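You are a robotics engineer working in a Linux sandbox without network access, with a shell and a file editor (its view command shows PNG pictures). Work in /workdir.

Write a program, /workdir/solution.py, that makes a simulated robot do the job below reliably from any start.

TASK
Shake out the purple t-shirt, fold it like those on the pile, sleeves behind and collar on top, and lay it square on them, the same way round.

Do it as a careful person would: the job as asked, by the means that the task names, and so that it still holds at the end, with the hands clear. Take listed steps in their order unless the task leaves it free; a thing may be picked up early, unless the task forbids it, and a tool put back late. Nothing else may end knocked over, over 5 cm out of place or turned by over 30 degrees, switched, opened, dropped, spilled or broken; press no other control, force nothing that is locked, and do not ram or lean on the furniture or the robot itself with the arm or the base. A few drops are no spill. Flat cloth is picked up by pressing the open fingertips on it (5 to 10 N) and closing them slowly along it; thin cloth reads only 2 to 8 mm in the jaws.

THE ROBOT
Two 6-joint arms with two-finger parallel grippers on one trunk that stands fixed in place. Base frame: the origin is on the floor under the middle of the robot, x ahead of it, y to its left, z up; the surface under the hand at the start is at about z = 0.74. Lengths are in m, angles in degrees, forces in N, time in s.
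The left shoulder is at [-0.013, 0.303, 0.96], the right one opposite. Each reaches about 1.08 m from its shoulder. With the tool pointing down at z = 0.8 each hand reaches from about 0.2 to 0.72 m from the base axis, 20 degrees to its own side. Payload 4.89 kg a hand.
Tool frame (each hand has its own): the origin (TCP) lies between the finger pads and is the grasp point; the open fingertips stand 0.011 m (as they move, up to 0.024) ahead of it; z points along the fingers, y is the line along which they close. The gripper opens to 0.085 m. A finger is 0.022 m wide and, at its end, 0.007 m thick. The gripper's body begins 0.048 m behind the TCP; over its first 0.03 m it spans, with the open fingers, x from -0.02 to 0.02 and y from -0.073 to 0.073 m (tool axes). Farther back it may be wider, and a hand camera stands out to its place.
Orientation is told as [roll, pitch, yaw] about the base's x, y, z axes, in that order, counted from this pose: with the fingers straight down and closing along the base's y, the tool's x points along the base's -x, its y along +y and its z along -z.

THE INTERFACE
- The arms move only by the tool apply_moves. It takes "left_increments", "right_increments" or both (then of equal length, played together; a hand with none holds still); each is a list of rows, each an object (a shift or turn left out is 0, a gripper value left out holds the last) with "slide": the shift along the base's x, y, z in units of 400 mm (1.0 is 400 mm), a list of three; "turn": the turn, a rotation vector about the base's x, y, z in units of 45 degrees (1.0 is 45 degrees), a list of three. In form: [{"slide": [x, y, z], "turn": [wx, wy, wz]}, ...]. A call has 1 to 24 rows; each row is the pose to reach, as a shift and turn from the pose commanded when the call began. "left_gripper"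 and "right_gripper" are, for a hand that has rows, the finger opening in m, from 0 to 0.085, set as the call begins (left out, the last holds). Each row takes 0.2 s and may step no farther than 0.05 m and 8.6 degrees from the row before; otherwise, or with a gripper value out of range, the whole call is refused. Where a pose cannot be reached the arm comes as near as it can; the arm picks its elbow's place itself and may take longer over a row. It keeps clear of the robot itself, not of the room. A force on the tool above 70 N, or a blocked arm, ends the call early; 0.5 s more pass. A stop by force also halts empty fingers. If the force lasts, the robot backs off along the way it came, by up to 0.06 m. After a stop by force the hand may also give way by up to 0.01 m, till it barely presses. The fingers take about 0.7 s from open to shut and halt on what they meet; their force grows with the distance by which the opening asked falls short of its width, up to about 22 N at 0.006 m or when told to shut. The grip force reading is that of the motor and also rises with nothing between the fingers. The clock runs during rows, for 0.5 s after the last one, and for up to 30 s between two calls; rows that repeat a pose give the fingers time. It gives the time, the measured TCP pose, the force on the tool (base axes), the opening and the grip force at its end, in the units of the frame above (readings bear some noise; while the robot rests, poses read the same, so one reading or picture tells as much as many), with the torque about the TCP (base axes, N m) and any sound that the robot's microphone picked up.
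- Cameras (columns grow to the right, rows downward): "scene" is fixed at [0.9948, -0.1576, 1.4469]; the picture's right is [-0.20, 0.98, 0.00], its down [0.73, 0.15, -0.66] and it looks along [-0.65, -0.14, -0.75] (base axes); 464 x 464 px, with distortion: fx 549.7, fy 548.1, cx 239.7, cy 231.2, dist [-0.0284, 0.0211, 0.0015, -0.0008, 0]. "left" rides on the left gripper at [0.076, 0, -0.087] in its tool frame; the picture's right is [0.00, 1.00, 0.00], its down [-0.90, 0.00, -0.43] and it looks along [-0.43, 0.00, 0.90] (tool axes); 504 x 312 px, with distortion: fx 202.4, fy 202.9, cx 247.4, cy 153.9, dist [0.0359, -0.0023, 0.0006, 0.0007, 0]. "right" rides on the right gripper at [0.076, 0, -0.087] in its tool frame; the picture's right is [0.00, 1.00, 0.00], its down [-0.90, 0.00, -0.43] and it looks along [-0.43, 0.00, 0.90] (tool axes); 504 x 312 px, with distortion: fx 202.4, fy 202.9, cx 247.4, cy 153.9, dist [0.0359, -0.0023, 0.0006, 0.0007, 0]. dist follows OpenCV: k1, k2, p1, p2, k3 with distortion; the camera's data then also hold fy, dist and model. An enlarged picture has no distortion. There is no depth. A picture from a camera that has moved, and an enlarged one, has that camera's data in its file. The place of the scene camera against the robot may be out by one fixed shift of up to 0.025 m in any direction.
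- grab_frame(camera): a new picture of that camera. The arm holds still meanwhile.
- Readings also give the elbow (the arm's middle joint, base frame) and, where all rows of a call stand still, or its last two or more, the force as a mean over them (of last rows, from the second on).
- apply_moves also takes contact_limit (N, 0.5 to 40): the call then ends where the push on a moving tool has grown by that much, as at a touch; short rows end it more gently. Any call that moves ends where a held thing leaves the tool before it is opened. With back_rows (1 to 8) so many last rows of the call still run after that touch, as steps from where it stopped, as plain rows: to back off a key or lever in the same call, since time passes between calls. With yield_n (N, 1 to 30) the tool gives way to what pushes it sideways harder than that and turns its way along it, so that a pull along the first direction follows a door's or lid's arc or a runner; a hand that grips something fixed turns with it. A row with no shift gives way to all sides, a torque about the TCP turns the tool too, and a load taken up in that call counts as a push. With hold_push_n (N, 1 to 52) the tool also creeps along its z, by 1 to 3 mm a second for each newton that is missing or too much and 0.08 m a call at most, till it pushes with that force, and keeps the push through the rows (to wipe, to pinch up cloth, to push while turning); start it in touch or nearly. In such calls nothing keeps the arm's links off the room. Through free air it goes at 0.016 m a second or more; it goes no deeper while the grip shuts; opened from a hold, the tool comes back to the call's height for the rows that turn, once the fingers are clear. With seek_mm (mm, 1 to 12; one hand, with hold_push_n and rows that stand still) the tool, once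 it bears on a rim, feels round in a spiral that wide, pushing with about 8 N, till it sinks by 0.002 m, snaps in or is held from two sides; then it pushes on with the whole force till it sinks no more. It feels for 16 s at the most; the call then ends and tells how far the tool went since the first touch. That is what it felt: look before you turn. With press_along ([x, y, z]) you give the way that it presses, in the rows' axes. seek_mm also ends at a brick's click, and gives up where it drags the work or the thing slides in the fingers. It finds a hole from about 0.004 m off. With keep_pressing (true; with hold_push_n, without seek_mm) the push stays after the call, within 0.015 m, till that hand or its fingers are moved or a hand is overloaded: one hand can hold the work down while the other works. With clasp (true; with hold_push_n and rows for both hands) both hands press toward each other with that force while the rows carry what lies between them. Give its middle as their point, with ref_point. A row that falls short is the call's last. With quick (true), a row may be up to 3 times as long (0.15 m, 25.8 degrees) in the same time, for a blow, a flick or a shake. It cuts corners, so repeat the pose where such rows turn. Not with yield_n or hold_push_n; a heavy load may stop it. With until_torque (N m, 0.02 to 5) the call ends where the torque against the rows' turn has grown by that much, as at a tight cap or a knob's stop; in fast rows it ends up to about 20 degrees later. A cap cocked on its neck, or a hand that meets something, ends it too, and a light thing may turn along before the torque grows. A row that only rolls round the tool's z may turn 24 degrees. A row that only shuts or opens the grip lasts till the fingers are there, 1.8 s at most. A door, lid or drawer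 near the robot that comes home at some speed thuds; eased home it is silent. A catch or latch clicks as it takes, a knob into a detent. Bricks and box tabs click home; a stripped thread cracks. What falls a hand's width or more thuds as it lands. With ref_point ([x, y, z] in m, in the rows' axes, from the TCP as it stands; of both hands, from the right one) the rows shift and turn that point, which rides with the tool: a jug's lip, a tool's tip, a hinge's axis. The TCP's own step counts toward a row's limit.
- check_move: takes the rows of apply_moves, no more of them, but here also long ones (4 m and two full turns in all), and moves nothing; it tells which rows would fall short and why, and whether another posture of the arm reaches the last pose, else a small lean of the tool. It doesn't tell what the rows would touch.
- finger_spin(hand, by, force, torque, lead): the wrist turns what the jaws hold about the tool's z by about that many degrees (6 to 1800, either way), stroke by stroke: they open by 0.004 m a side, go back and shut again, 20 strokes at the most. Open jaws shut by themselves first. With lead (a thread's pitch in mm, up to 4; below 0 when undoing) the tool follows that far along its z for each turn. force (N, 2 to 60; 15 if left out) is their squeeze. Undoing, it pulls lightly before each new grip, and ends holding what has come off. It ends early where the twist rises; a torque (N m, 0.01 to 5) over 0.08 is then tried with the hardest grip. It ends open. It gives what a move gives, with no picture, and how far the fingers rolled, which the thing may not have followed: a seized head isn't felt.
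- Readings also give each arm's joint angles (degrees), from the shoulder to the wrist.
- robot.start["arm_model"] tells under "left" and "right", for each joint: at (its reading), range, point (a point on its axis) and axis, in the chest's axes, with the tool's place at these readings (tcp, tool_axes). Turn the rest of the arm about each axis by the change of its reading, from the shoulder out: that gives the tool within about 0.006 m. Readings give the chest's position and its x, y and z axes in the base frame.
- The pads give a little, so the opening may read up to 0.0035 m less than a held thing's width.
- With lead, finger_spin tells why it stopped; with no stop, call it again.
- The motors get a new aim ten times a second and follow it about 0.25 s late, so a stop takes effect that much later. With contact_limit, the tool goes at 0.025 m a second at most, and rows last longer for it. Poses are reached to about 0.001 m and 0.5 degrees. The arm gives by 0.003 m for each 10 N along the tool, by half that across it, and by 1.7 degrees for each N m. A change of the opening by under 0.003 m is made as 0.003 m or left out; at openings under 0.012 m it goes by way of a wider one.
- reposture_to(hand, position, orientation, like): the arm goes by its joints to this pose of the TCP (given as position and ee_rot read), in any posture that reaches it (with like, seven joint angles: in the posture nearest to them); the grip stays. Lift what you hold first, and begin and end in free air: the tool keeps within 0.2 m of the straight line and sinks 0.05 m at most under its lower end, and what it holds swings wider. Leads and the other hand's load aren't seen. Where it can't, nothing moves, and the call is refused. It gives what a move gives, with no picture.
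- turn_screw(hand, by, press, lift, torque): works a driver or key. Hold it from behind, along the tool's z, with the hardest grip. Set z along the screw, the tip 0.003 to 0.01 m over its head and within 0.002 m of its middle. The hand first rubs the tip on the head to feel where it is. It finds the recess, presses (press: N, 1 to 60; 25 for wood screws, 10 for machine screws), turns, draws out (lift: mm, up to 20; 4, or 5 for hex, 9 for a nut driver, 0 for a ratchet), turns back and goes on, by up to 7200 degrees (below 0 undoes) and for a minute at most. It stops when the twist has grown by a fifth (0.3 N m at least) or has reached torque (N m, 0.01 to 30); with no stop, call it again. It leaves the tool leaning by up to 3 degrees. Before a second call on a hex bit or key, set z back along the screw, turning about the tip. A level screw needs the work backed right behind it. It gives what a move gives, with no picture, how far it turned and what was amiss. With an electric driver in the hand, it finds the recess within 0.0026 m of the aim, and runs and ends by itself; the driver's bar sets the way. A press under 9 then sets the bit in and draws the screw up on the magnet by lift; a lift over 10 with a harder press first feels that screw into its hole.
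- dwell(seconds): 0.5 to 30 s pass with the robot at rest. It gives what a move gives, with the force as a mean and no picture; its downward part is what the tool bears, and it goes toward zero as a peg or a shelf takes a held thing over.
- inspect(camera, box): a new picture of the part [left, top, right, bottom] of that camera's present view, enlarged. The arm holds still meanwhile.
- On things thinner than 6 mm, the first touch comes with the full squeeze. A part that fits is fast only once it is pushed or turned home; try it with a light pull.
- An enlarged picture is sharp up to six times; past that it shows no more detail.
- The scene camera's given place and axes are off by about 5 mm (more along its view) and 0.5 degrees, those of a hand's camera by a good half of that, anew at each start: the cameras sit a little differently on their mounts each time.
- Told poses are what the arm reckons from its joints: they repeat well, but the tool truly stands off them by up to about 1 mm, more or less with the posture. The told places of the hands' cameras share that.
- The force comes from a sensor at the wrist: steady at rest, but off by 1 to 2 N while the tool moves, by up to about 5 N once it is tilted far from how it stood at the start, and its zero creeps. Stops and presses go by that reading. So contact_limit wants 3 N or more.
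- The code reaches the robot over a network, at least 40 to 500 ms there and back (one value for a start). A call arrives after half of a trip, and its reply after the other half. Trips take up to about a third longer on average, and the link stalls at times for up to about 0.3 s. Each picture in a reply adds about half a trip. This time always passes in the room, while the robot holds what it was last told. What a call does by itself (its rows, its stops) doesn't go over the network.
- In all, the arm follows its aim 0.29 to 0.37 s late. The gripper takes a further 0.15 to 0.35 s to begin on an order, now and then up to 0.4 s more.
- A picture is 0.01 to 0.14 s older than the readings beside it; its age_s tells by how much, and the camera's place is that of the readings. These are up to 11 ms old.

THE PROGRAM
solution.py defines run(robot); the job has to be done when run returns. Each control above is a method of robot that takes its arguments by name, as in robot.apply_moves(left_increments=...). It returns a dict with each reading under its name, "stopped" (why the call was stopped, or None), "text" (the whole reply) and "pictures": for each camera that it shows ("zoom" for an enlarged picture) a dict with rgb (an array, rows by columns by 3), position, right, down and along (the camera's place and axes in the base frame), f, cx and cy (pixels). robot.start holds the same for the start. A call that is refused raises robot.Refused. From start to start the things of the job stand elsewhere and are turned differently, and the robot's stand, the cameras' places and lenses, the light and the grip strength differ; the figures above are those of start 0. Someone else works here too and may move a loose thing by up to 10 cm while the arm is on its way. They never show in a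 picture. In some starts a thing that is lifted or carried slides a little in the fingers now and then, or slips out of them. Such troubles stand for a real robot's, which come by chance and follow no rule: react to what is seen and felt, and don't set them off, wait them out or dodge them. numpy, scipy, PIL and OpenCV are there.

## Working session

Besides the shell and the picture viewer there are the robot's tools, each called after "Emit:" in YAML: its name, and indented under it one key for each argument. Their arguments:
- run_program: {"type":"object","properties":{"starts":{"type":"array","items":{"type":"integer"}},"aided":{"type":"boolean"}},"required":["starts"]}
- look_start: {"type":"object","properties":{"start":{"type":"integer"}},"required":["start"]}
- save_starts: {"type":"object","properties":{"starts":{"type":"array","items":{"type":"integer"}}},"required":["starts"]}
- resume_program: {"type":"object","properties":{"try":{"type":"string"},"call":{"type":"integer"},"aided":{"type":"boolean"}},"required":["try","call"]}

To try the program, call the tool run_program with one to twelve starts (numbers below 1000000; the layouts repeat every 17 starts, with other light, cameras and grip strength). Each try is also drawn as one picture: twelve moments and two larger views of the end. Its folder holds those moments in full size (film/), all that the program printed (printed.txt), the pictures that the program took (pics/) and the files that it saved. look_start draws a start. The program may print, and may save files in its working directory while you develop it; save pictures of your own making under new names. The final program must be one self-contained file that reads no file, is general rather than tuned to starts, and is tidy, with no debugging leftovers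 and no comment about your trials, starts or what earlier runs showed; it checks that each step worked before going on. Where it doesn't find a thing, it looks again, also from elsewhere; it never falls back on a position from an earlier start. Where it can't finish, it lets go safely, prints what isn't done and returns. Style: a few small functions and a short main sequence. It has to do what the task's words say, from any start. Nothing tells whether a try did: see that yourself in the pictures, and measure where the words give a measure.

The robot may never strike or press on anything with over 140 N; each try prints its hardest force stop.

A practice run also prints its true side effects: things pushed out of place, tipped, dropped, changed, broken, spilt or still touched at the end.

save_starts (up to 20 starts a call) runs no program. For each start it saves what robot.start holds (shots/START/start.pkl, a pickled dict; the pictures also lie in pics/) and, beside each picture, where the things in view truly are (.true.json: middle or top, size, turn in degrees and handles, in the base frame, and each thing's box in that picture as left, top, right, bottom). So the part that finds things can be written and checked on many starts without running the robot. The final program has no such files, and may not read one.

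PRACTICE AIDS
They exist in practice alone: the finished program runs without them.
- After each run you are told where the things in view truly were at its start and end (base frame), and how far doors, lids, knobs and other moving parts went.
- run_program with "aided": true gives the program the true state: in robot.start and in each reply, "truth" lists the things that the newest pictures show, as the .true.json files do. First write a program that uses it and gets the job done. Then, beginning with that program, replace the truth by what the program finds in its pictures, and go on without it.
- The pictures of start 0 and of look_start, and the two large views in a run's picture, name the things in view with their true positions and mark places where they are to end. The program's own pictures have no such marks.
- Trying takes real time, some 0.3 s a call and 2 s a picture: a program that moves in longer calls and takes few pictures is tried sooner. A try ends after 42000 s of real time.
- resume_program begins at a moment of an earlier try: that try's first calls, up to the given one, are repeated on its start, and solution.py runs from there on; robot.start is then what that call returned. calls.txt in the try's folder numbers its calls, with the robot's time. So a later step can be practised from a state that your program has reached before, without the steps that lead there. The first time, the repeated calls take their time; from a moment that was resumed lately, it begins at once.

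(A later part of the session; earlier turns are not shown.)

View /workdir/v/a.png

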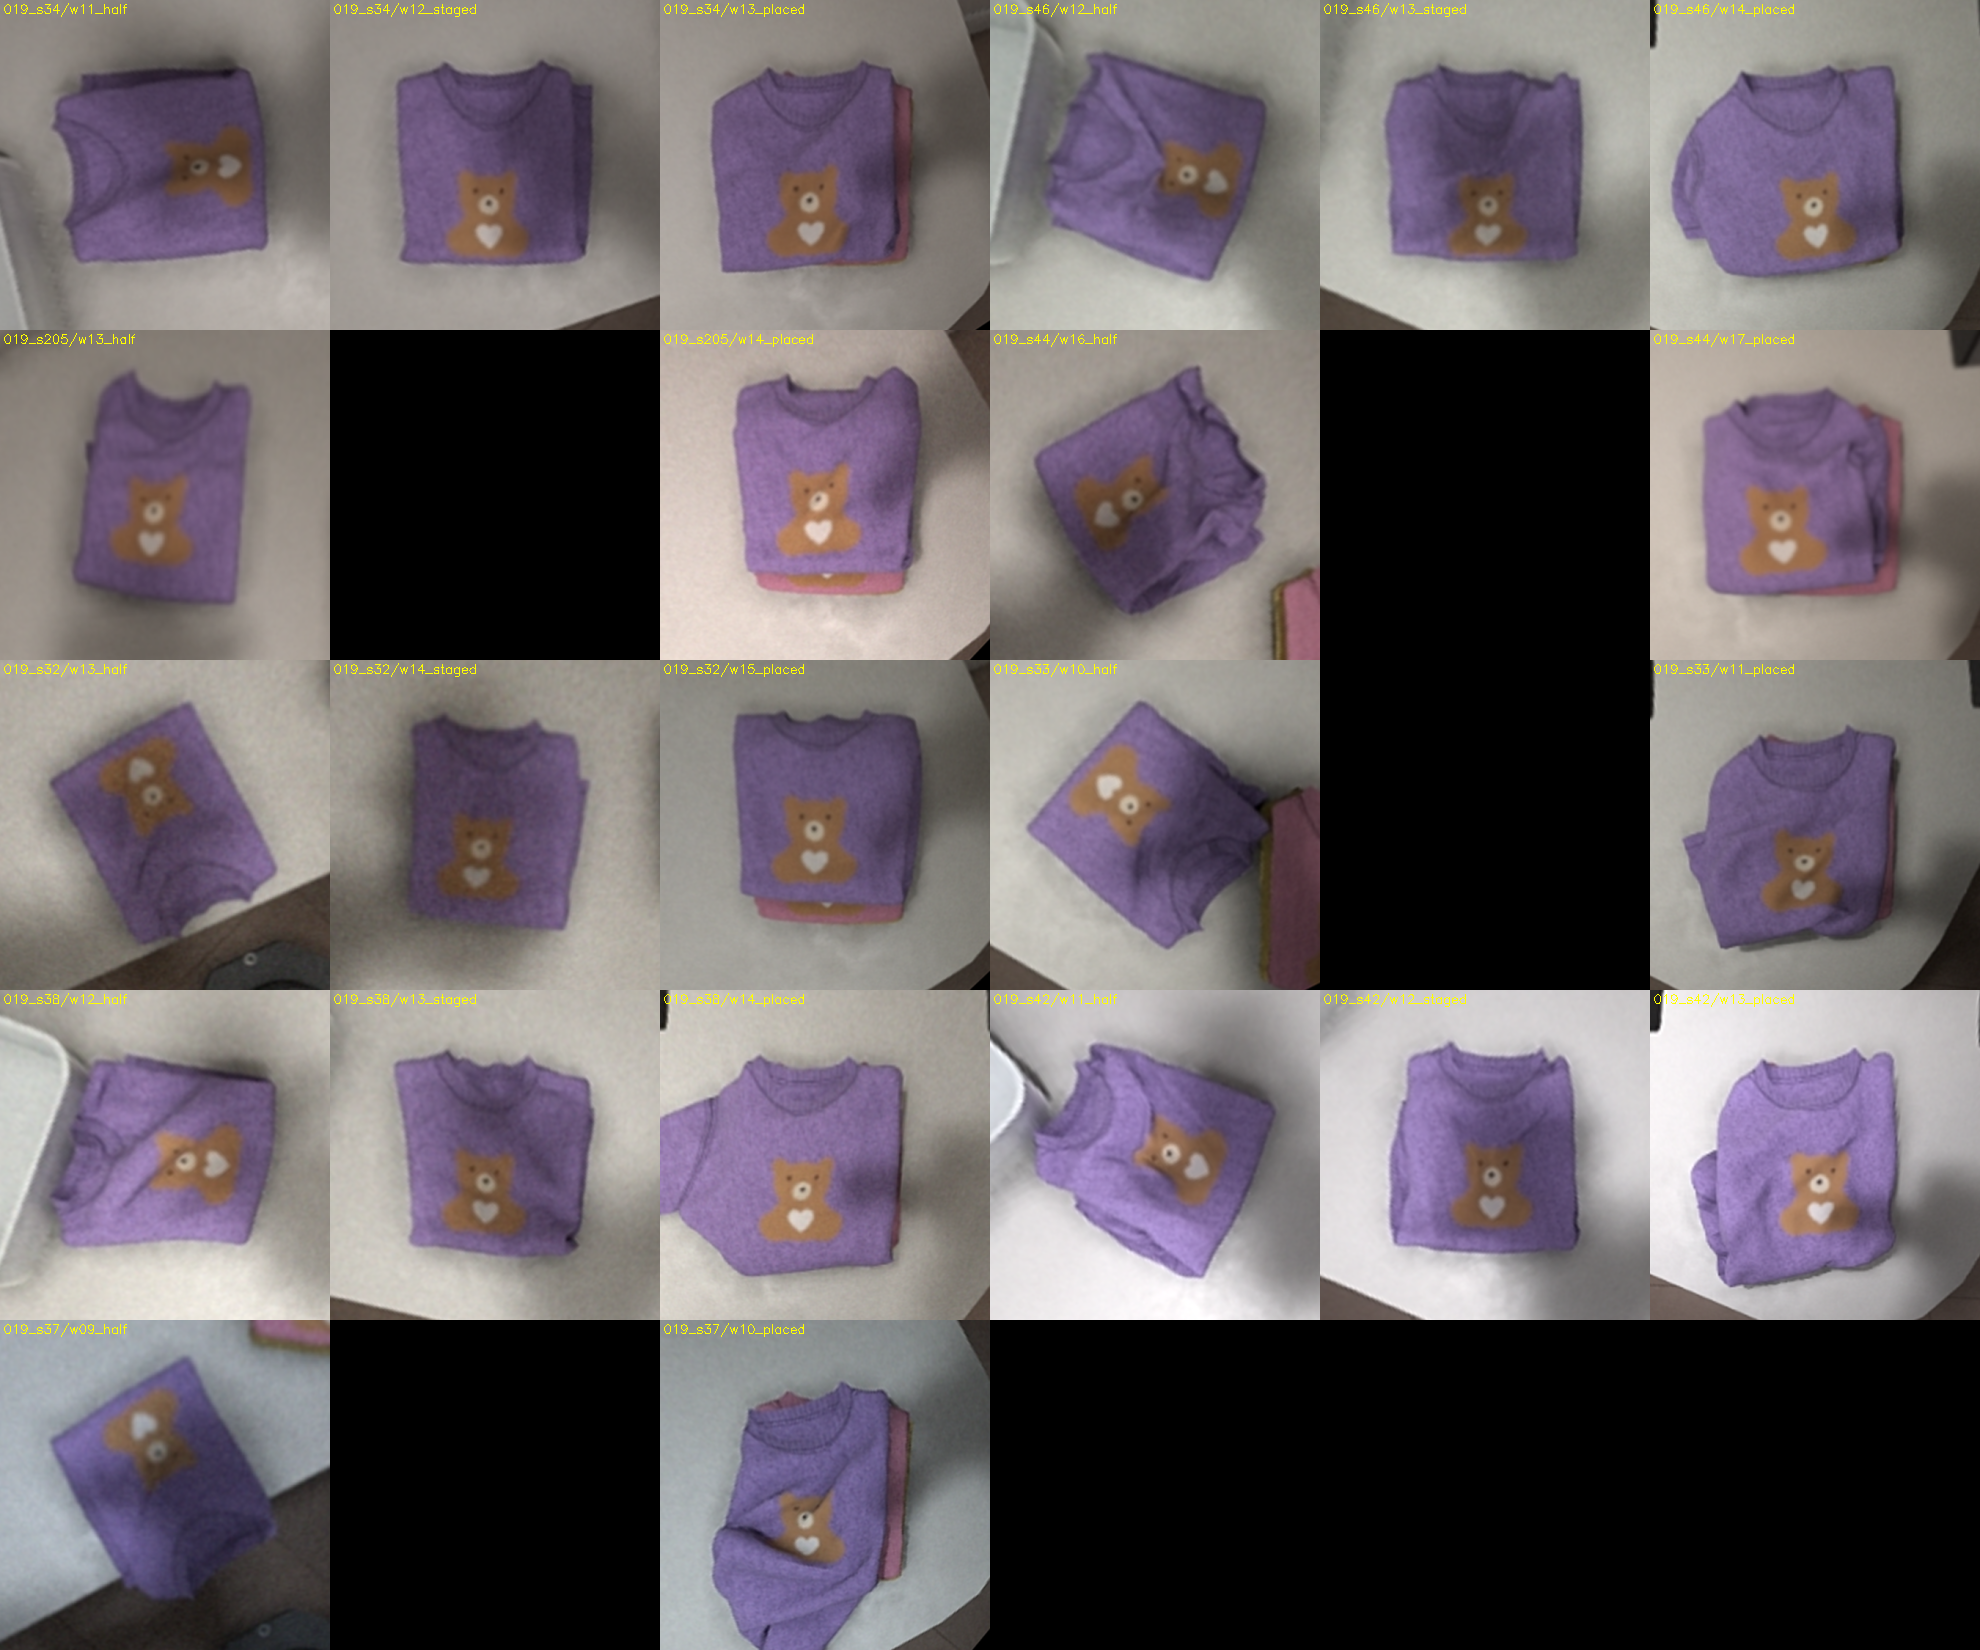

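```bash
cd /workdir; ls; ls dev; wc -l dev/c*.py dev/hook.py; cat dev/c1_arms.py
```

```text
dev
pics
runs
shots
solution.py
start0
v
b.py
c1_arms.py
c2_see.py
c3_spread.py
c4_fold.py
col.py
e1.py
e2.py
e3.py
e4.py
e5.py
e6.py
e7.py
fitc.py
fitc2.py
fitc3.py
fitc4.py
geo.py
heaps.py
hook.py
lay.py
lib0.py
lib1.py
lib2.py
mk.py
mk5.py
mock0.py
mock1.py
mock2.py
mocks.sh
ov.py
ov2.py
seq.py
surv.py
t_flat.py
t_hem.py
t_place.py
t_rel.py
t_survey.py
t_tub.py
t_why.py
t_why2.py
t_why3.py
tb.py
tile.py
tops.py
vs.py
x1.py
  387 dev/c1_arms.py
  187 dev/c2_see.py
  245 dev/c3_spread.py
  175 dev/c4_fold.py
   11 dev/col.py
   91 dev/hook.py
 1096 total
"""Shakes out the purple t-shirt, folds it like those on the pile and lays it on them.

Points are (x, y) in the base frame and heights count from the table top. A hand's pose is
[x, y, height, lean x, lean y, yaw] of its fingertips; the lean is the way its top is tipped.
"""
import itertools
import re
from types import SimpleNamespace

import cv2
import numpy as np
from scipy import ndimage, optimize
from scipy.spatial.transform import Rotation

TABLE = 0.74
TIP = 0.023
TRAVEL_HEIGHT = 0.16
SIDE = {"left": 1, "right": -1}
BASE = {hand: np.array([0.06, 0.42 * side, 0.96 - TABLE]) for hand, side in SIDE.items()}
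PARK = {hand: np.array([0.44, 0.44 * side, 0.30, 0, 0, 0]) for hand, side in SIDE.items()}
DOWN = np.diag([-1.0, 1.0, -1.0])
CELL = 0.002
GRID = np.stack(np.meshgrid(np.arange(0, 1.4, CELL), np.arange(-1.1, 1.0, CELL), indexing="ij"), -1)
RANDOM = np.random.default_rng(0)

PILE_HEIGHT = 0.042
HALF_WIDTH, LENGTH = 0.161, 0.446


class Unfinished(Exception):
    """The job cannot go on."""


class Spoiled(Unfinished):
    """The shirt has to be shaken out anew."""


# ---------------------------------------------------------------- plane geometry

def norm(v):
    return np.linalg.norm(v, axis=-1)


def unit(v):
    return v / (norm(v)[..., None] + 1e-12)


def angle(v):
    return np.degrees(np.arctan2(v[..., 1], v[..., 0]))


def heading(degrees):
    return np.stack([np.cos(np.radians(degrees)), np.sin(np.radians(degrees))], -1)


def left_of(v):
    return np.stack([-v[..., 1], v[..., 0]], -1)


def wrap(degrees, period=360):
    return (degrees + period / 2) % period - period / 2


def above(value, limit):
    return np.maximum(value - limit, 0)


def at(image, points):
    """Values of an image over GRID at these points."""
    index = np.rint((points[..., :2] - GRID[0, 0]) / CELL).astype(int)
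    return image[index[..., 0].clip(0, image.shape[0] - 1), index[..., 1].clip(0, image.shape[1] - 1)]


def mirrored(points):
    return np.vstack([points, np.multiply(points, [-1, 1])])


class Frame:
    """Axes on the table: y runs along a direction, x to the left of it."""

    def __init__(self, origin, degrees):
        self.origin, self.angle = np.asarray(origin, float), float(degrees)
        self.y = heading(self.angle)
        self.x = left_of(self.y)

    def world(self, points):
        return self.origin + np.asarray(points) @ [self.x, self.y]

    def local(self, points):
        return (points - self.origin) @ np.transpose([self.x, self.y])


# ---------------------------------------------------------------- a model of the arms

BALLS = np.array([35, 50, 50, 55, 40, 60, 60, 50, 50, 60, 60, 60, 60, 60, 90, 90, 68, 68, 68, 85, 85]) / 1000
OWN_ARM_GAP = np.array([0.15, 0.17, 0.18, 0.19, 0.15, 0.19, 0.15])
HULL = np.array([[a * x, b * y, z] for a in (1, -1) for b in (1, -1)
                 for x, y, z in ((0.012, 0.035, -0.035), (0.02, 0.06, -0.07), (0.04, 0.04, -0.12))]
                + [[0.10, y, z] for y in (0.025, -0.025) for z in (-0.095, -0.13)])
LEANS = np.array([p for p in itertools.product(np.arange(-67.5, 68, 7.5), repeat=2) if np.hypot(*p) <= 70])
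LEAN_CHANGE = norm(LEANS[:, None] - LEANS) ** 2 / 60


def tool_axes(poses):
    poses = np.atleast_2d(poses)
    lean = Rotation.from_rotvec(np.c_[-poses[:, 4], poses[:, 3], np.zeros(len(poses))], degrees=True)
    return (lean * Rotation.from_euler("z", poses[:, 5:], degrees=True)).as_matrix() @ DOWN


def arm_at(hand, poses):
    """Centres of the BALLS that cover the arm, how far it is stretched, and its last joint's angle."""
    poses, side, base = np.atleast_2d(poses), SIDE[hand], BASE[hand]
    axes, tip = tool_axes(poses), poses[:, :3]
    x, z = axes[:, :, 0], axes[:, :, 2]
    wrist3 = tip - (TIP + 0.242) * z
    swing = angle(wrist3 - base) + side * np.degrees(np.arcsin(np.minimum(0.134 / norm((wrist3 - base)[:, :2]), 1)))
    across = np.c_[-left_of(heading(swing)), np.zeros(len(poses))]
    link = unit(np.cross(across, z))
    wrist2 = wrist3 - 0.1 * link
    wrist1 = wrist2 - 0.134 * side * across
    span, ahead = norm(wrist1 - base), unit(wrist1 - base)
    foot = np.clip((0.425 ** 2 - 0.392 ** 2 + span ** 2) / (2 * span), 0, 0.425)[:, None]
    elbow = base + foot * ahead + np.sqrt(0.425 ** 2 - foot ** 2) * np.cross(across, ahead)
    balls = [tip - k * z for k in (0.04, 0.09, 0.145, 0.205)] + [tip - 0.11 * z + 0.076 * x, wrist3, wrist2]
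    balls += [wrist3 - 0.035 * z, wrist2 - 0.035 * link, (wrist1 + wrist2) / 2]
    balls += [wrist1 + k * (elbow - wrist1) for k in np.linspace(0, 1, 5)]
    balls += [elbow + k * (base - elbow) + 0.138 * side * across for k in np.linspace(0, 1, 5)] + [base + 0 * tip]
    roll = np.degrees(np.arctan2((np.cross(x, link) * z).sum(1), -(x * link).sum(1)))
    rough = swing - poses[:, 5]
    return np.stack(balls, 1), span, rough + wrap(roll - rough)


def distances(a, b):
    return np.sqrt(above((a ** 2).sum(-1)[..., None] + (b ** 2).sum(-1)[..., None, :] - 2 * a @ b.swapaxes(-1, -2), 0))


def trouble(hand, poses, relief):
    """By how much each pose is out of reach or too near the room or the robot's body; and the arm's balls."""
    shape, poses = poses.shape[:-1], poses.reshape(-1, 6)
    balls, span, roll = arm_at(hand, poses)
    hull = poses[:, None, :3] + HULL @ tool_axes(poses).swapaxes(1, 2)
    total = above(span, 0.80) + above(abs(roll), 166) / 500 + above(at(relief, poses), poses[:, 2])
    total += above(at(relief, hull) + 0.012, hull[..., 2]).max(1)
    total += above(at(relief, balls[:, 5:11]) + 0.08, balls[:, 5:11, 2]).max(1)
    total += above(OWN_ARM_GAP, distances(balls[:, :7], balls[:, 16:]).min(2)).max(1)
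    total += above(0.15, norm(balls[:, :11, :2])).max(1)
    return total.reshape(shape), balls.reshape(*shape, -1, 3)


def clash(balls, others, margin):
    """By how much two arms are nearer to each other than the margin."""
    return above(margin + BALLS[:, None] + BALLS, distances(balls, others)).max((-1, -2))


def within_reach(hand, poses):
    poses = np.array(poses, float)
    poses[:, :2] -= 1.2 * above(arm_at(hand, poses)[1], 0.807)[:, None] * unit(poses[:, :2] - BASE[hand][:2])
    return poses


def rows_between(start, end, step, turn):
    change = end - start
    count = np.ceil(max(norm(change[:, :3]).max() / step, norm(change[:, 3:]).max() / turn, 1))
    return list(np.linspace(start, end, int(count) + 1)[1:])


def plan_travel(start, goal, relief):
    """A route of poses for both hands that keeps them high and the arms apart, and how tight it gets."""
    def raised(poses):
        return np.maximum(poses, [-np.inf, -np.inf, TRAVEL_HEIGHT, -np.inf, -np.inf, -np.inf])

    def rated(stations):
        route = np.array([start, raised(start), *raised(stations), raised(goal), goal])
        rows = np.vstack([rows_between(a, b, 0.04, 8) for a, b in zip(route, route[1:])])
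        (left, left_balls), (right, right_balls) = (trouble(hand, rows[:, i], relief) for i, hand in enumerate(SIDE))
        tight = clash(left_balls, right_balls, 0.08)
        return SimpleNamespace(route=route, tight=tight.max(), cost=len(rows) + 1e4 * np.sum(tight ** 2 + left ** 2 + right ** 2),
                               clear=tight.max() <= max(tight[0], tight[-1], 0.02) and max(left + right) < 0.03)

    best = rated(np.empty((0, 2, 6)))
    if not best.clear:
        stops = np.array([start, list(PARK.values()), goal])
        orders = [[0, 0, 0], [0, 0, 1], [0, 1, 1], [1, 1, 1], [0, 1, 2], [1, 1, 2], [1, 2, 2], [2, 2, 2]]
        routes = [rated(np.stack([stops[a, 0], stops[b, 1]], 1)) for a in orders for b in orders]
        best = min(routes + [rated(np.linspace(start, goal, 5)[1:-1])], key=lambda option: option.cost)
        for _ in range(0 if best.clear else 250):
            change = RANDOM.normal(size=(3, 2, 6)) * [0.06, 0.06, 0.06, 12, 12, 20] * (RANDOM.random((3, 2, 1)) < 0.3)
            best = min(best, rated(best.route[2:-2] + change), key=lambda option: option.cost)
    return best


def lean_choices(hand, closing, way, relief):
    """All poses along a way of [x, y, height, wished lean, turn], by [way round, waypoint, lean], with their cost."""
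    swing = angle(way[0, :2] - BASE[hand][:2])
    yaws = swing + wrap(closing + np.array([-90, 90]) - swing)
    poses = np.tile(way[:, None], (2, 1, len(LEANS), 1))
    poses[..., 3:5] = (LEANS @ np.stack([heading(yaws), heading(yaws + 90)], 1))[:, None]
    poses[..., 5] += yaws[:, None, None]
    bad, balls = trouble(hand, poses, relief)
    cost = norm(poses[..., 3:5] - way[:, None, 3:5]) ** 2 / 60
    cost[:, 0] += np.where(LEANS[:, 1] == 0, 0.02 * abs(yaws - swing)[:, None], np.inf)
    return SimpleNamespace(poses=poses, bad=bad, balls=balls, cost=cost)


def smoothest(choices, others):
    """The path through the choices that changes its lean least and keeps clear of the other arm's balls."""
    bad = choices.bad + sum(clash(choices.balls, balls[:, None], 0.035) for balls in others)
    cost = choices.cost + 6000 * bad
    total, links = cost[:, 0], []
    for row in cost.swapaxes(0, 1)[1:]:
        step = total[:, None] + LEAN_CHANGE
        links.append(step.argmin(2))
        total = step.min(2) + row
    way_round, *leans = np.unravel_index(total.argmin(), total.shape)
    for link in links[::-1]:
        leans.insert(0, link[way_round, leans[0]])
    index = way_round, np.arange(len(leans)), leans
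    return SimpleNamespace(cost=total.min(), poses=choices.poses[index], balls=choices.balls[index], trouble=bad[index].max())


def plan_paths(closings, ways, relief):
    """Paths for one hand or both, each planned in turn round the other."""
    choices = {hand: lean_choices(hand, closings[hand], np.array(way, float), relief) for hand, way in ways.items()}
    parked = [arm_at(hand, PARK[hand])[0] for hand in SIDE if hand not in ways]
    paths = {}
    for hand in list(ways) * (2 * len(ways) - 1):
        paths[hand] = smoothest(choices[hand], parked + [path.balls for other, path in paths.items() if other != hand])
    return paths


def waypoint(point, height, lean=(0, 0), turn=0):
    return [*point, height, *lean, turn]


def line_turn(left, right):
    """How far the line from the right hand to the left one is turned from the arms' most open stance."""
    middle = (left + right) / 2
    return wrap(angle(left - right) - angle(unit(BASE["left"][:2] - middle) - unit(BASE["right"][:2] - middle)))


def plan_pinch(hand, spot, inward, bite, relief):
    """The line along which to close the fingers at a spot: inward over the cloth's edge if the arm allows it."""
    turns = np.array([0, 20, -20, 40, -40, 65, -65, 90])
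    leans = np.unique(LEANS)
    costs = []
    for closing in angle(inward) + turns:
        yaw = wrap(closing - 90 - angle(spot - BASE[hand][:2]), 180) + angle(spot - BASE[hand][:2])
        poses = np.array([waypoint(spot, 0, lean * heading(y), y) for y in (yaw, yaw - 180, yaw + 180) for lean in leans])
        costs.append((6000 * trouble(hand, poses, relief)[0] + norm(poses[:, 3:5]) ** 2 / 200).min())
    closing = angle(inward) + turns[np.argmin(costs + abs(turns) / 4)]
    shift = heading(closing) * (heading(closing) @ inward) * bite / 2
    return SimpleNamespace(closing=closing, spot=spot, shift=shift, held=spot + shift, cost=min(costs + abs(turns) / 4))


def plan_carry(spots, routes, relief, bite=0.04):
    """The best way to pinch at spots [(point, inward)] and follow one of routes(hands, held points), or None."""
    best = None
    for hands in itertools.permutations(SIDE, len(spots)):
        pinches = {hand: plan_pinch(hand, *spot, bite, relief) for hand, spot in zip(hands, spots)}
        crossed = len(hands) == 2 and abs(line_turn(pinches["left"].spot, pinches["right"].spot)) > 105
        if crossed or max(pinch.cost for pinch in pinches.values()) > 120:
            continue
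        for extra, ways, *note in routes(hands, np.array([pinch.held for pinch in pinches.values()])):
            if best and extra > best.cost:
                break
            ways = {hand: [waypoint(pinches[hand].spot, 0)] + list(way) for hand, way in zip(hands, ways)}
            paths = plan_paths({hand: pinch.closing for hand, pinch in pinches.items()}, ways, relief)
            cost = extra + sum(paths[hand].cost + pinches[hand].cost for hand in hands)
            if max(path.trouble for path in paths.values()) < 0.012 and (best is None or cost < best.cost):
                best = SimpleNamespace(cost=cost, pinches=pinches, bite=bite, note=note,
                                       paths={hand: path.poses for hand, path in paths.items()})
    return best


# ---------------------------------------------------------------- moving the arms

class Arms:
    def __init__(self, robot):
        self.robot, self.reading, self.relief = robot, robot.start, np.zeros((1, 1))
        self.yaw = {hand: robot.start[hand + "_ee_rot"][2] for hand in SIDE}

    def pose(self, hand):
        axes = Rotation.from_euler("xyz", self.reading[hand + "_ee_rot"], degrees=True).as_matrix() @ DOWN
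        tip = self.reading[hand + "_position"] + TIP * axes[:, 2] - [0, 0, TABLE]
        lean = -unit(axes[:2, 2]) * np.degrees(np.arccos(np.clip(-axes[2, 2], -1, 1)))
        yaw = angle((tool_axes(np.r_[tip, lean, 0])[0] @ DOWN).T @ axes[:, 1]) - 90
        return np.r_[tip, lean, self.yaw[hand] + wrap(yaw - self.yaw[hand])]

    def holding(self, hands):
        return all(0.0008 < self.reading[hand + "_gripper_width"] < 0.028 for hand in hands)

    def play(self, rows, opening=None, **options):
        """One call with rows of poses, the first being the present one; gives the number of rows that ran."""
        for hand, poses in rows.items():
            axes = tool_axes(poses)
            tcp = poses[:, :3] - TIP * axes[:, :, 2]
            turns = Rotation.from_matrix(axes @ axes[0].T).as_rotvec(degrees=True) / 45
            options[hand + "_increments"] = [{"slide": slide.tolist(), "turn": turn.tolist()}
                                             for slide, turn in zip((tcp[1:] - tcp[0]) / 0.4, turns[1:])]
            if opening is not None:
                options[hand + "_gripper"] = opening
        self.reading = self.robot.apply_moves(**options)
        short = re.search(r"(?:as the arm can:|stopped in) row (\d+)", self.reading["text"])
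        done = min(int(short[1]), len(poses) - 1) if short else len(poses) - 1
        self.yaw.update({hand: poses[done, 5] for hand, poses in rows.items()})
        return done

    def go(self, paths, step=0.045, wait=0, settle=1, **options):
        """Moves the hands together through their paths' poses; tells whether nothing stopped them."""
        goals = np.array([within_reach(hand, path) for hand, path in paths.items()]).swapaxes(0, 1)
        goals, turn = list(goals) + [goals[-1]] * settle, 20 if options.get("quick") else 7
        for _ in range(8):
            rows, reached = [np.array([self.pose(hand) for hand in paths])] * (1 + wait), []
            for goal in goals:
                rows += rows_between(rows[-1], goal, step, turn)
                reached.append(len(rows) - 1)
            done = self.play(dict(zip(paths, np.swapaxes(rows[:25], 0, 1))), **options)
            skipped = done < len(rows[1:25])
            goals, wait = [goal for goal, row in zip(goals, reached) if row > done][skipped and done not in reached:], 0
            if self.reading["stopped"] or not goals:
                break
        return not self.reading["stopped"]

    def miss(self, goals):
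        return max(norm(self.pose(hand)[:3] - goal[:3]) for hand, goal in goals.items())

    def travel(self, goals, opening=None):
        """Takes empty hands to their goals; a hand without a goal parks."""
        goals = {hand: within_reach(hand, [goal])[0] for hand, goal in goals.items()}
        for attempt in range(4):
            ends = {**PARK, **(goals if attempt != 2 else {})}
            way = plan_travel(np.array([self.pose(hand) for hand in SIDE]), np.array(list(ends.values())), self.relief)
            pace = dict(step=0.11, quick=True) if way.tight < 0.03 and attempt == 0 else dict(step=0.04)
            self.go(dict(zip(SIDE, way.route[1:].swapaxes(0, 1))), opening=opening, **pace)
            if self.miss({**PARK, **goals}) < 0.03 and (not goals or self.miss(goals) < 0.01):
                return True
        return False

    def press(self, poses, opening, thickness, force):
        """Sets the open fingertips down on cloth that lies up to this high."""
        def over(height):
            return {hand: pose + [0, 0, height + 0.011 * np.sin(np.radians(norm(pose[3:5]))), 0, 0, 0] for hand, pose in poses.items()}

        return (self.travel(over(0.115), opening)
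                and self.go({hand: [pose] for hand, pose in over(thickness + 0.006).items()}, step=0.03, settle=0)
                and self.go({hand: [self.pose(hand)] for hand in poses}, settle=2 + int(min(thickness, 0.02) / 0.006),
                            hold_push_n=force, press_along=[0, 0, -1]))

    def pinch(self, plan, thickness, force):
        """Presses, then sweeps the outer finger over the cloth's edge to the inner one."""
        if not self.press({hand: path[0] for hand, path in plan.paths.items()}, plan.bite, thickness, force):
            return False
        paths = {hand: self.pose(hand) + np.outer([0.5, 1], np.r_[pinch.shift, 0, 0, 0, 0])
                 for hand, pinch in plan.pinches.items()}
        self.go(paths, wait=V["pinch_wait"], opening=0, hold_push_n=force, press_along=[0, 0, -1])
        return self.holding(paths)

    def release(self, plan, stroke):
        """Opens the fingers and rises, first stroking the pinched fold flat along their closing line."""
        self.go({hand: [self.pose(hand)] for hand in plan.paths}, settle=0, opening=plan.bite)
        paths = {}
        for hand, path in plan.paths.items():
            along = heading(plan.pinches[hand].closing + path[-1, 5] - path[0, 5])
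            rises = 0.006 + 0.03 * np.sin(np.radians(norm(path[-1, 3:5]))), 0.095
            paths[hand] = self.pose(hand) + [np.r_[stroke * along, rise, 0, 0, 0] for rise in rises]
        self.go(paths, step=0.03, settle=0)

    def carry(self, plan, thickness=0.0, force=7, stroke=0.0, shake_at=None, slow_from=None):
        """Pinches, follows the plan and lets go; tells whether the cloth was held all the way."""
        def follow(index, **options):
            return self.go({hand: path[index] for hand, path in plan.paths.items()}, **options)

        if plan is None:
            return False
        held = self.pinch(plan, thickness, force)
        if held and shake_at:
            held = (follow(slice(1, shake_at + 1), settle=0)
                    and follow(shake_at + np.array([1, 1, 0, 0, 1, 1, 0, 0]), step=0.14, settle=0, quick=True)
                    and follow(slice(shake_at + 2, None), wait=V["lay_wait"], step=V["lay_step"]))
        elif held and slow_from:
            held = follow(slice(1, slow_from), step=0.035) and peek(self) and follow(slice(slow_from, None), step=0.02)
        elif held:
            held = follow(slice(1, None), step=0.035)
        if not held and max(self.pose(hand)[2] for hand in plan.paths) > 0.17:
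            follow(slice(-2, None))
        self.release(plan, stroke * held)
        return held
```

```bash
cd /workdir; cat dev/c2_see.py
```

```text
# ---------------------------------------------------------------- seeing

def overhead(picture, height):
    """A picture redrawn over GRID as if all in it lay at this height, with the table's colour made white."""
    ray = np.dstack([GRID, np.full(GRID.shape[:2], TABLE + height)]) - picture["position"]
    depth = np.maximum(ray @ picture["along"], 1e-3)
    x, y = np.clip(ray @ picture["right"] / depth, -2, 2), np.clip(ray @ picture["down"] / depth, -2, 2)
    k1, k2, p1, p2, k3 = picture.get("dist", np.zeros(5))
    r2 = x * x + y * y
    radial = 1 + r2 * (k1 + r2 * (k2 + r2 * k3))
    column = picture["f"] * (x * radial + 2 * p1 * x * y + p2 * (r2 + 2 * x * x)) + picture["cx"]
    row = picture.get("fy", picture["f"]) * (y * radial + p1 * (r2 + 2 * y * y) + 2 * p2 * x * y) + picture["cy"]
    rgb = np.asarray(picture["rgb"], np.float32)
    inside = (r2 < 4) & (column > 1) & (row > 1) & (column < rgb.shape[1] - 2) & (row < rgb.shape[0] - 2)
    seen = inside & ((y < 0.13) | (abs(x) < 0.30) & (y < 0.62))
    light = rgb[rgb.sum(2) >= np.percentile(rgb.sum(2), 75)]
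    rgb = cv2.remap(rgb / np.median(light, 0), column.astype(np.float32), row.astype(np.float32), cv2.INTER_LINEAR)
    red, green, blue = cv2.GaussianBlur(rgb * inside[..., None], (0, 0), 0.8).transpose(2, 0, 1)
    total = red + green + blue + 0.2
    return SimpleNamespace(
        seen=seen, light=np.log(total),
        purple=((blue - green) / total > 0.075) & (blue > red),
        pink=((red - green) / total > 0.075) & (blue > green) & (red > blue),
        orange=((red - blue) / total > 0.13) & (green > blue))


def largest(mask):
    labels, _ = ndimage.label(mask)
    return labels == 1 + np.argmax(np.bincount(labels.ravel(), minlength=2)[1:])


def grown(mask, reach):
    return cv2.distanceTransform(np.uint8(~mask), cv2.DIST_L2, 5) * CELL <= reach


def garment(view, colour):
    """The largest patch of a colour together with its orange print, or None."""
    core = largest(~grown(~grown(colour, 0.003), 0.005))
    core = grown(core, 0.003)
    if core.sum() * CELL ** 2 < 0.005:
        return None
    hull = cv2.fillConvexPoly(np.zeros(core.shape, np.uint8), cv2.convexHull(cv2.findNonZero(np.uint8(core))), 1) > 0
    emblem = view.orange & grown(hull, 0.006)
    mask = core | grown(emblem, 0.012) & ~grown(~grown(core | emblem, 0.012), 0.012)
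    mask = ndimage.binary_fill_holes(largest(mask))
    edge = max(cv2.findContours(np.uint8(mask), cv2.RETR_EXTERNAL, cv2.CHAIN_APPROX_NONE)[0], key=len)
    corners = cv2.approxPolyDP(edge, 2.5, True)[:, 0]
    outside, inside = (cv2.distanceTransform(np.uint8(m), cv2.DIST_L2, 5) for m in (~mask, mask))
    return SimpleNamespace(
        view=view, mask=mask, points=GRID[mask], emblem=GRID[emblem & mask], area=mask.sum() * CELL ** 2,
        outline=GRID[edge[:, 0, 1], edge[:, 0, 0]], corners=GRID[corners[:, 1], corners[:, 0]],
        gap=CELL * np.where(mask, 0.5 - inside, outside - 0.5), whole=view.seen[grown(mask, 0.008)].all())


def photograph(arms, centre, facing=None, height=0.48):
    """A picture of the table round a point, from the hand that is nearest to it."""
    hand = min(SIDE, key=lambda h: norm(centre - BASE[h][:2]))
    out = unit(centre - BASE[hand][:2])
    ahead = out if facing is None else facing
    poses = np.array([waypoint(centre - 0.05 * ahead - back * out, height, 5 * ahead - 100 * back * out,
                               angle(out) + wrap(angle(ahead) - angle(out))) for back in np.arange(0, 0.4, 0.01)])
    arms.travel({hand: poses[np.argmin(trouble(hand, poses, arms.relief)[0])]}, opening=0.085)
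    return arms.robot.grab_frame(camera=hand)["pictures"][hand]


def find(arms, colour, centre, level, height=0.48):
    """The garment of this colour, seen whole. Looks again from elsewhere where it is cut off or missing."""
    places = [centre + offset for offset in ([0, 0.3], [0, -0.3], [0.2, 0], [-0.2, 0])]
    cloth, facing = None, None
    for attempt in range(7):
        view = overhead(photograph(arms, centre, facing, height), level)
        cloth = garment(view, getattr(view, colour) & view.seen)
        if cloth and (cloth.whole or attempt >= 2):
            return cloth
        if cloth:
            centre, size, turn = cv2.minAreaRect(np.float32(cloth.outline))
            centre, height = np.array(centre), height + 0.04
            out = angle(centre - min(BASE.values(), key=lambda base: norm(centre - base[:2]))[:2])
            facing = heading(out + wrap(turn + 90 * (size[0] > size[1]) - out, 180))
        elif places:
            centre = places.pop(0)
    raise Unfinished(f"the {colour} shirt was not found")


def rectangle(cloth):
    """The frame at the middle of a folded shirt, y toward its collar (away from its print), and its size."""
    def bounds(degrees):
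        return np.percentile(Frame([0, 0], degrees).local(cloth.points[::3]), [1.5, 98.5], axis=0)

    turn = min(np.arange(0, 90, 1.0), key=lambda degrees: np.ptp(bounds(degrees), axis=0).prod())
    centre = Frame([0, 0], turn).world(bounds(turn).mean(0))
    if len(cloth.emblem) > 100:
        away = angle(centre - cloth.emblem.mean(0))
        turn = away + wrap(turn - away, 90)
    return Frame(centre, turn), np.ptp(bounds(turn), axis=0) / 0.97


# ---------------------------------------------------------------- the table and what stands on it

def table_edge(view, centre):
    """The table's frame: origin on its front edge, y inward. The edge is the strongest step down in brightness."""
    clear = view.seen & ~grown(view.purple | view.pink, 0.015)
    inward = angle(centre) + np.arange(-70, 70, 1.0)
    depths, along = np.arange(0.04, 0.5, 0.004), np.arange(-0.28, 0.281, 0.01)
    ahead = heading(inward)[:, None, None]
    lines = centre - depths[:, None, None] * ahead + along[:, None] * left_of(ahead)
    near, far = lines - 0.006 * ahead, lines + 0.006 * ahead
    step = np.clip(at(view.light, far) - at(view.light, near), -0.4, 0.4) * at(clear, near) * at(clear, far)
    i, j = np.unravel_index(step.mean(2).argmax(), step.shape[:2])
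    return Frame(centre - depths[j] * heading(inward[i]), inward[i])


def wall_depth(view, frame):
    """How far in the table meets the wall: a dark seam along it."""
    depths, along = np.arange(0.45, 0.9, 0.004), np.arange(-0.35, 0.351, 0.01)
    lines = frame.world(np.stack(np.broadcast_arrays(along, depths[:, None]), -1))
    sides = [lines - 0.02 * frame.y, lines + 0.02 * frame.y]
    dip = np.minimum(*[at(view.light, side) for side in sides]) - at(view.light, lines)
    return depths[(np.clip(dip, -0.05, 0.05) * at(view.seen, sides[0]) * at(view.seen, sides[1])).sum(1).argmax()]


def find_tub(picture, where):
    """The cells under the washing tub, found by its thin bright rim."""
    view = overhead(picture, 0.083)
    light = cv2.GaussianBlur(view.light, (0, 0), 1.0)
    ridge = np.max([light - np.maximum(np.roll(light, step, (0, 1)), np.roll(light, np.negative(step), (0, 1)))
                    for step in ((5, 0), (0, 5), (4, 4), (4, -4))], axis=0)
    ridge = np.float32(np.clip(ridge, 0, 0.06) * (where & ~grown(~view.seen, 0.015)))[::2, ::2]
    patch = np.stack(np.meshgrid(*[np.arange(-46, 47) * 2 * CELL] * 2, indexing="ij"), -1)

    def beyond_rim(frame, points):
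        corner = abs(frame.local(points)) - [0.098, 0.093]
        return norm(above(corner, 0)) + np.minimum(corner.max(-1), 0) - 0.032

    best = (0.018, None)
    for degrees in range(0, 180, 3):
        rim = np.float32(abs(beyond_rim(Frame([0, 0], degrees), patch)) < 0.003)
        score = cv2.filter2D(ridge, -1, rim / rim.sum(), borderType=cv2.BORDER_CONSTANT)
        if score.max() > best[0]:
            best = score.max(), Frame(GRID[::2, ::2][np.unravel_index(score.argmax(), score.shape)], degrees)
    return best[0], beyond_rim(best[1], GRID) < 0.025 if best[1] else np.zeros(GRID.shape[:2], bool)


class Table:
    """relief: the height of what stands at each cell; crowding: how far a cell lies outside the free top."""

    def __init__(self, arms):
        views = [overhead(picture, 0.03) for picture in arms.robot.start["pictures"].values()]
        near = (norm(GRID) > 0.35) & (norm(GRID) < 1.1)
        heap = max((largest(view.purple & near) for view in views), key=np.sum)
        shirt = find(arms, "purple", GRID[heap].mean(0) if heap.any() else np.array([0.65, 0]), 0.01)
        self.shirt_at = shirt.points.mean(0)
        self.frame = table_edge(shirt.view, self.shirt_at)
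        self.read([photograph(arms, self.frame.world([across, 0.28]), self.frame.y) for across in (0.22, 0, -0.22)])
        self.find_pile(arms)

    def read(self, pictures):
        views = [overhead(picture, 0) for picture in pictures]
        across, depth = self.frame.local(GRID).transpose(2, 0, 1)
        wall = np.median([wall_depth(view, self.frame) for view in views])
        self.top = (depth > 0) & (depth < wall) & (abs(across) < 0.65)
        seen = np.any([view.seen for view in views], axis=0)
        shirt = grown(np.any([largest(view.purple) for view in views], axis=0), 0.02)
        pink = np.any([view.pink & view.seen for view in views], axis=0) & self.top & (depth > 0.02) & ~shirt
        pile = largest(~grown(~pink, 0.014))
        self.pile_at = GRID[pile].mean(0) if pile.any() else self.frame.origin
        self.fixed = np.where(depth > 0, 0.0, np.where(GRID[..., 0] < 0.2, 0.06, -0.3))
        self.fixed[self.top & (~seen & (depth > 0.2) | grown(pink & ~grown(pile, 0.08), 0.015))] = 0.06
        plain = self.top & (depth > 0.03) & ~grown(pink, 0.025) & ~shirt
        self.fixed[max((find_tub(picture, plain) for picture in pictures), key=lambda tub: tub[0])[1]] = 0.09
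        self.fixed[(depth > wall - 0.02) | (across > 0.58) & (depth > -0.1)] = 1.0
        self.top &= (abs(across) < 0.45) & (depth > 0.025)

    def find_pile(self, arms):
        self.set_pile(find(arms, "pink", self.pile_at, PILE_HEIGHT - 0.012, height=0.36))
        arms.relief = self.relief

    def set_pile(self, cloth):
        self.pile, self.pile_size = rectangle(cloth)
        self.pile_at = self.pile.origin
        under = (abs(self.pile.local(GRID)) < self.pile_size / 2 + 0.006).all(-1)
        self.relief = np.where(under, PILE_HEIGHT, self.fixed)
        free = self.top & ~grown(self.relief > 0, 0.025) & ~grown(self.relief > 0.05, 0.03) & ~grown(self.relief > 0.5, 0.07)
        self.crowding = cv2.distanceTransform(np.uint8(~free), cv2.DIST_L2, 5) * CELL
        self.spots = GRID[::8, ::8][self.crowding[::8, ::8] < 0.02]
```

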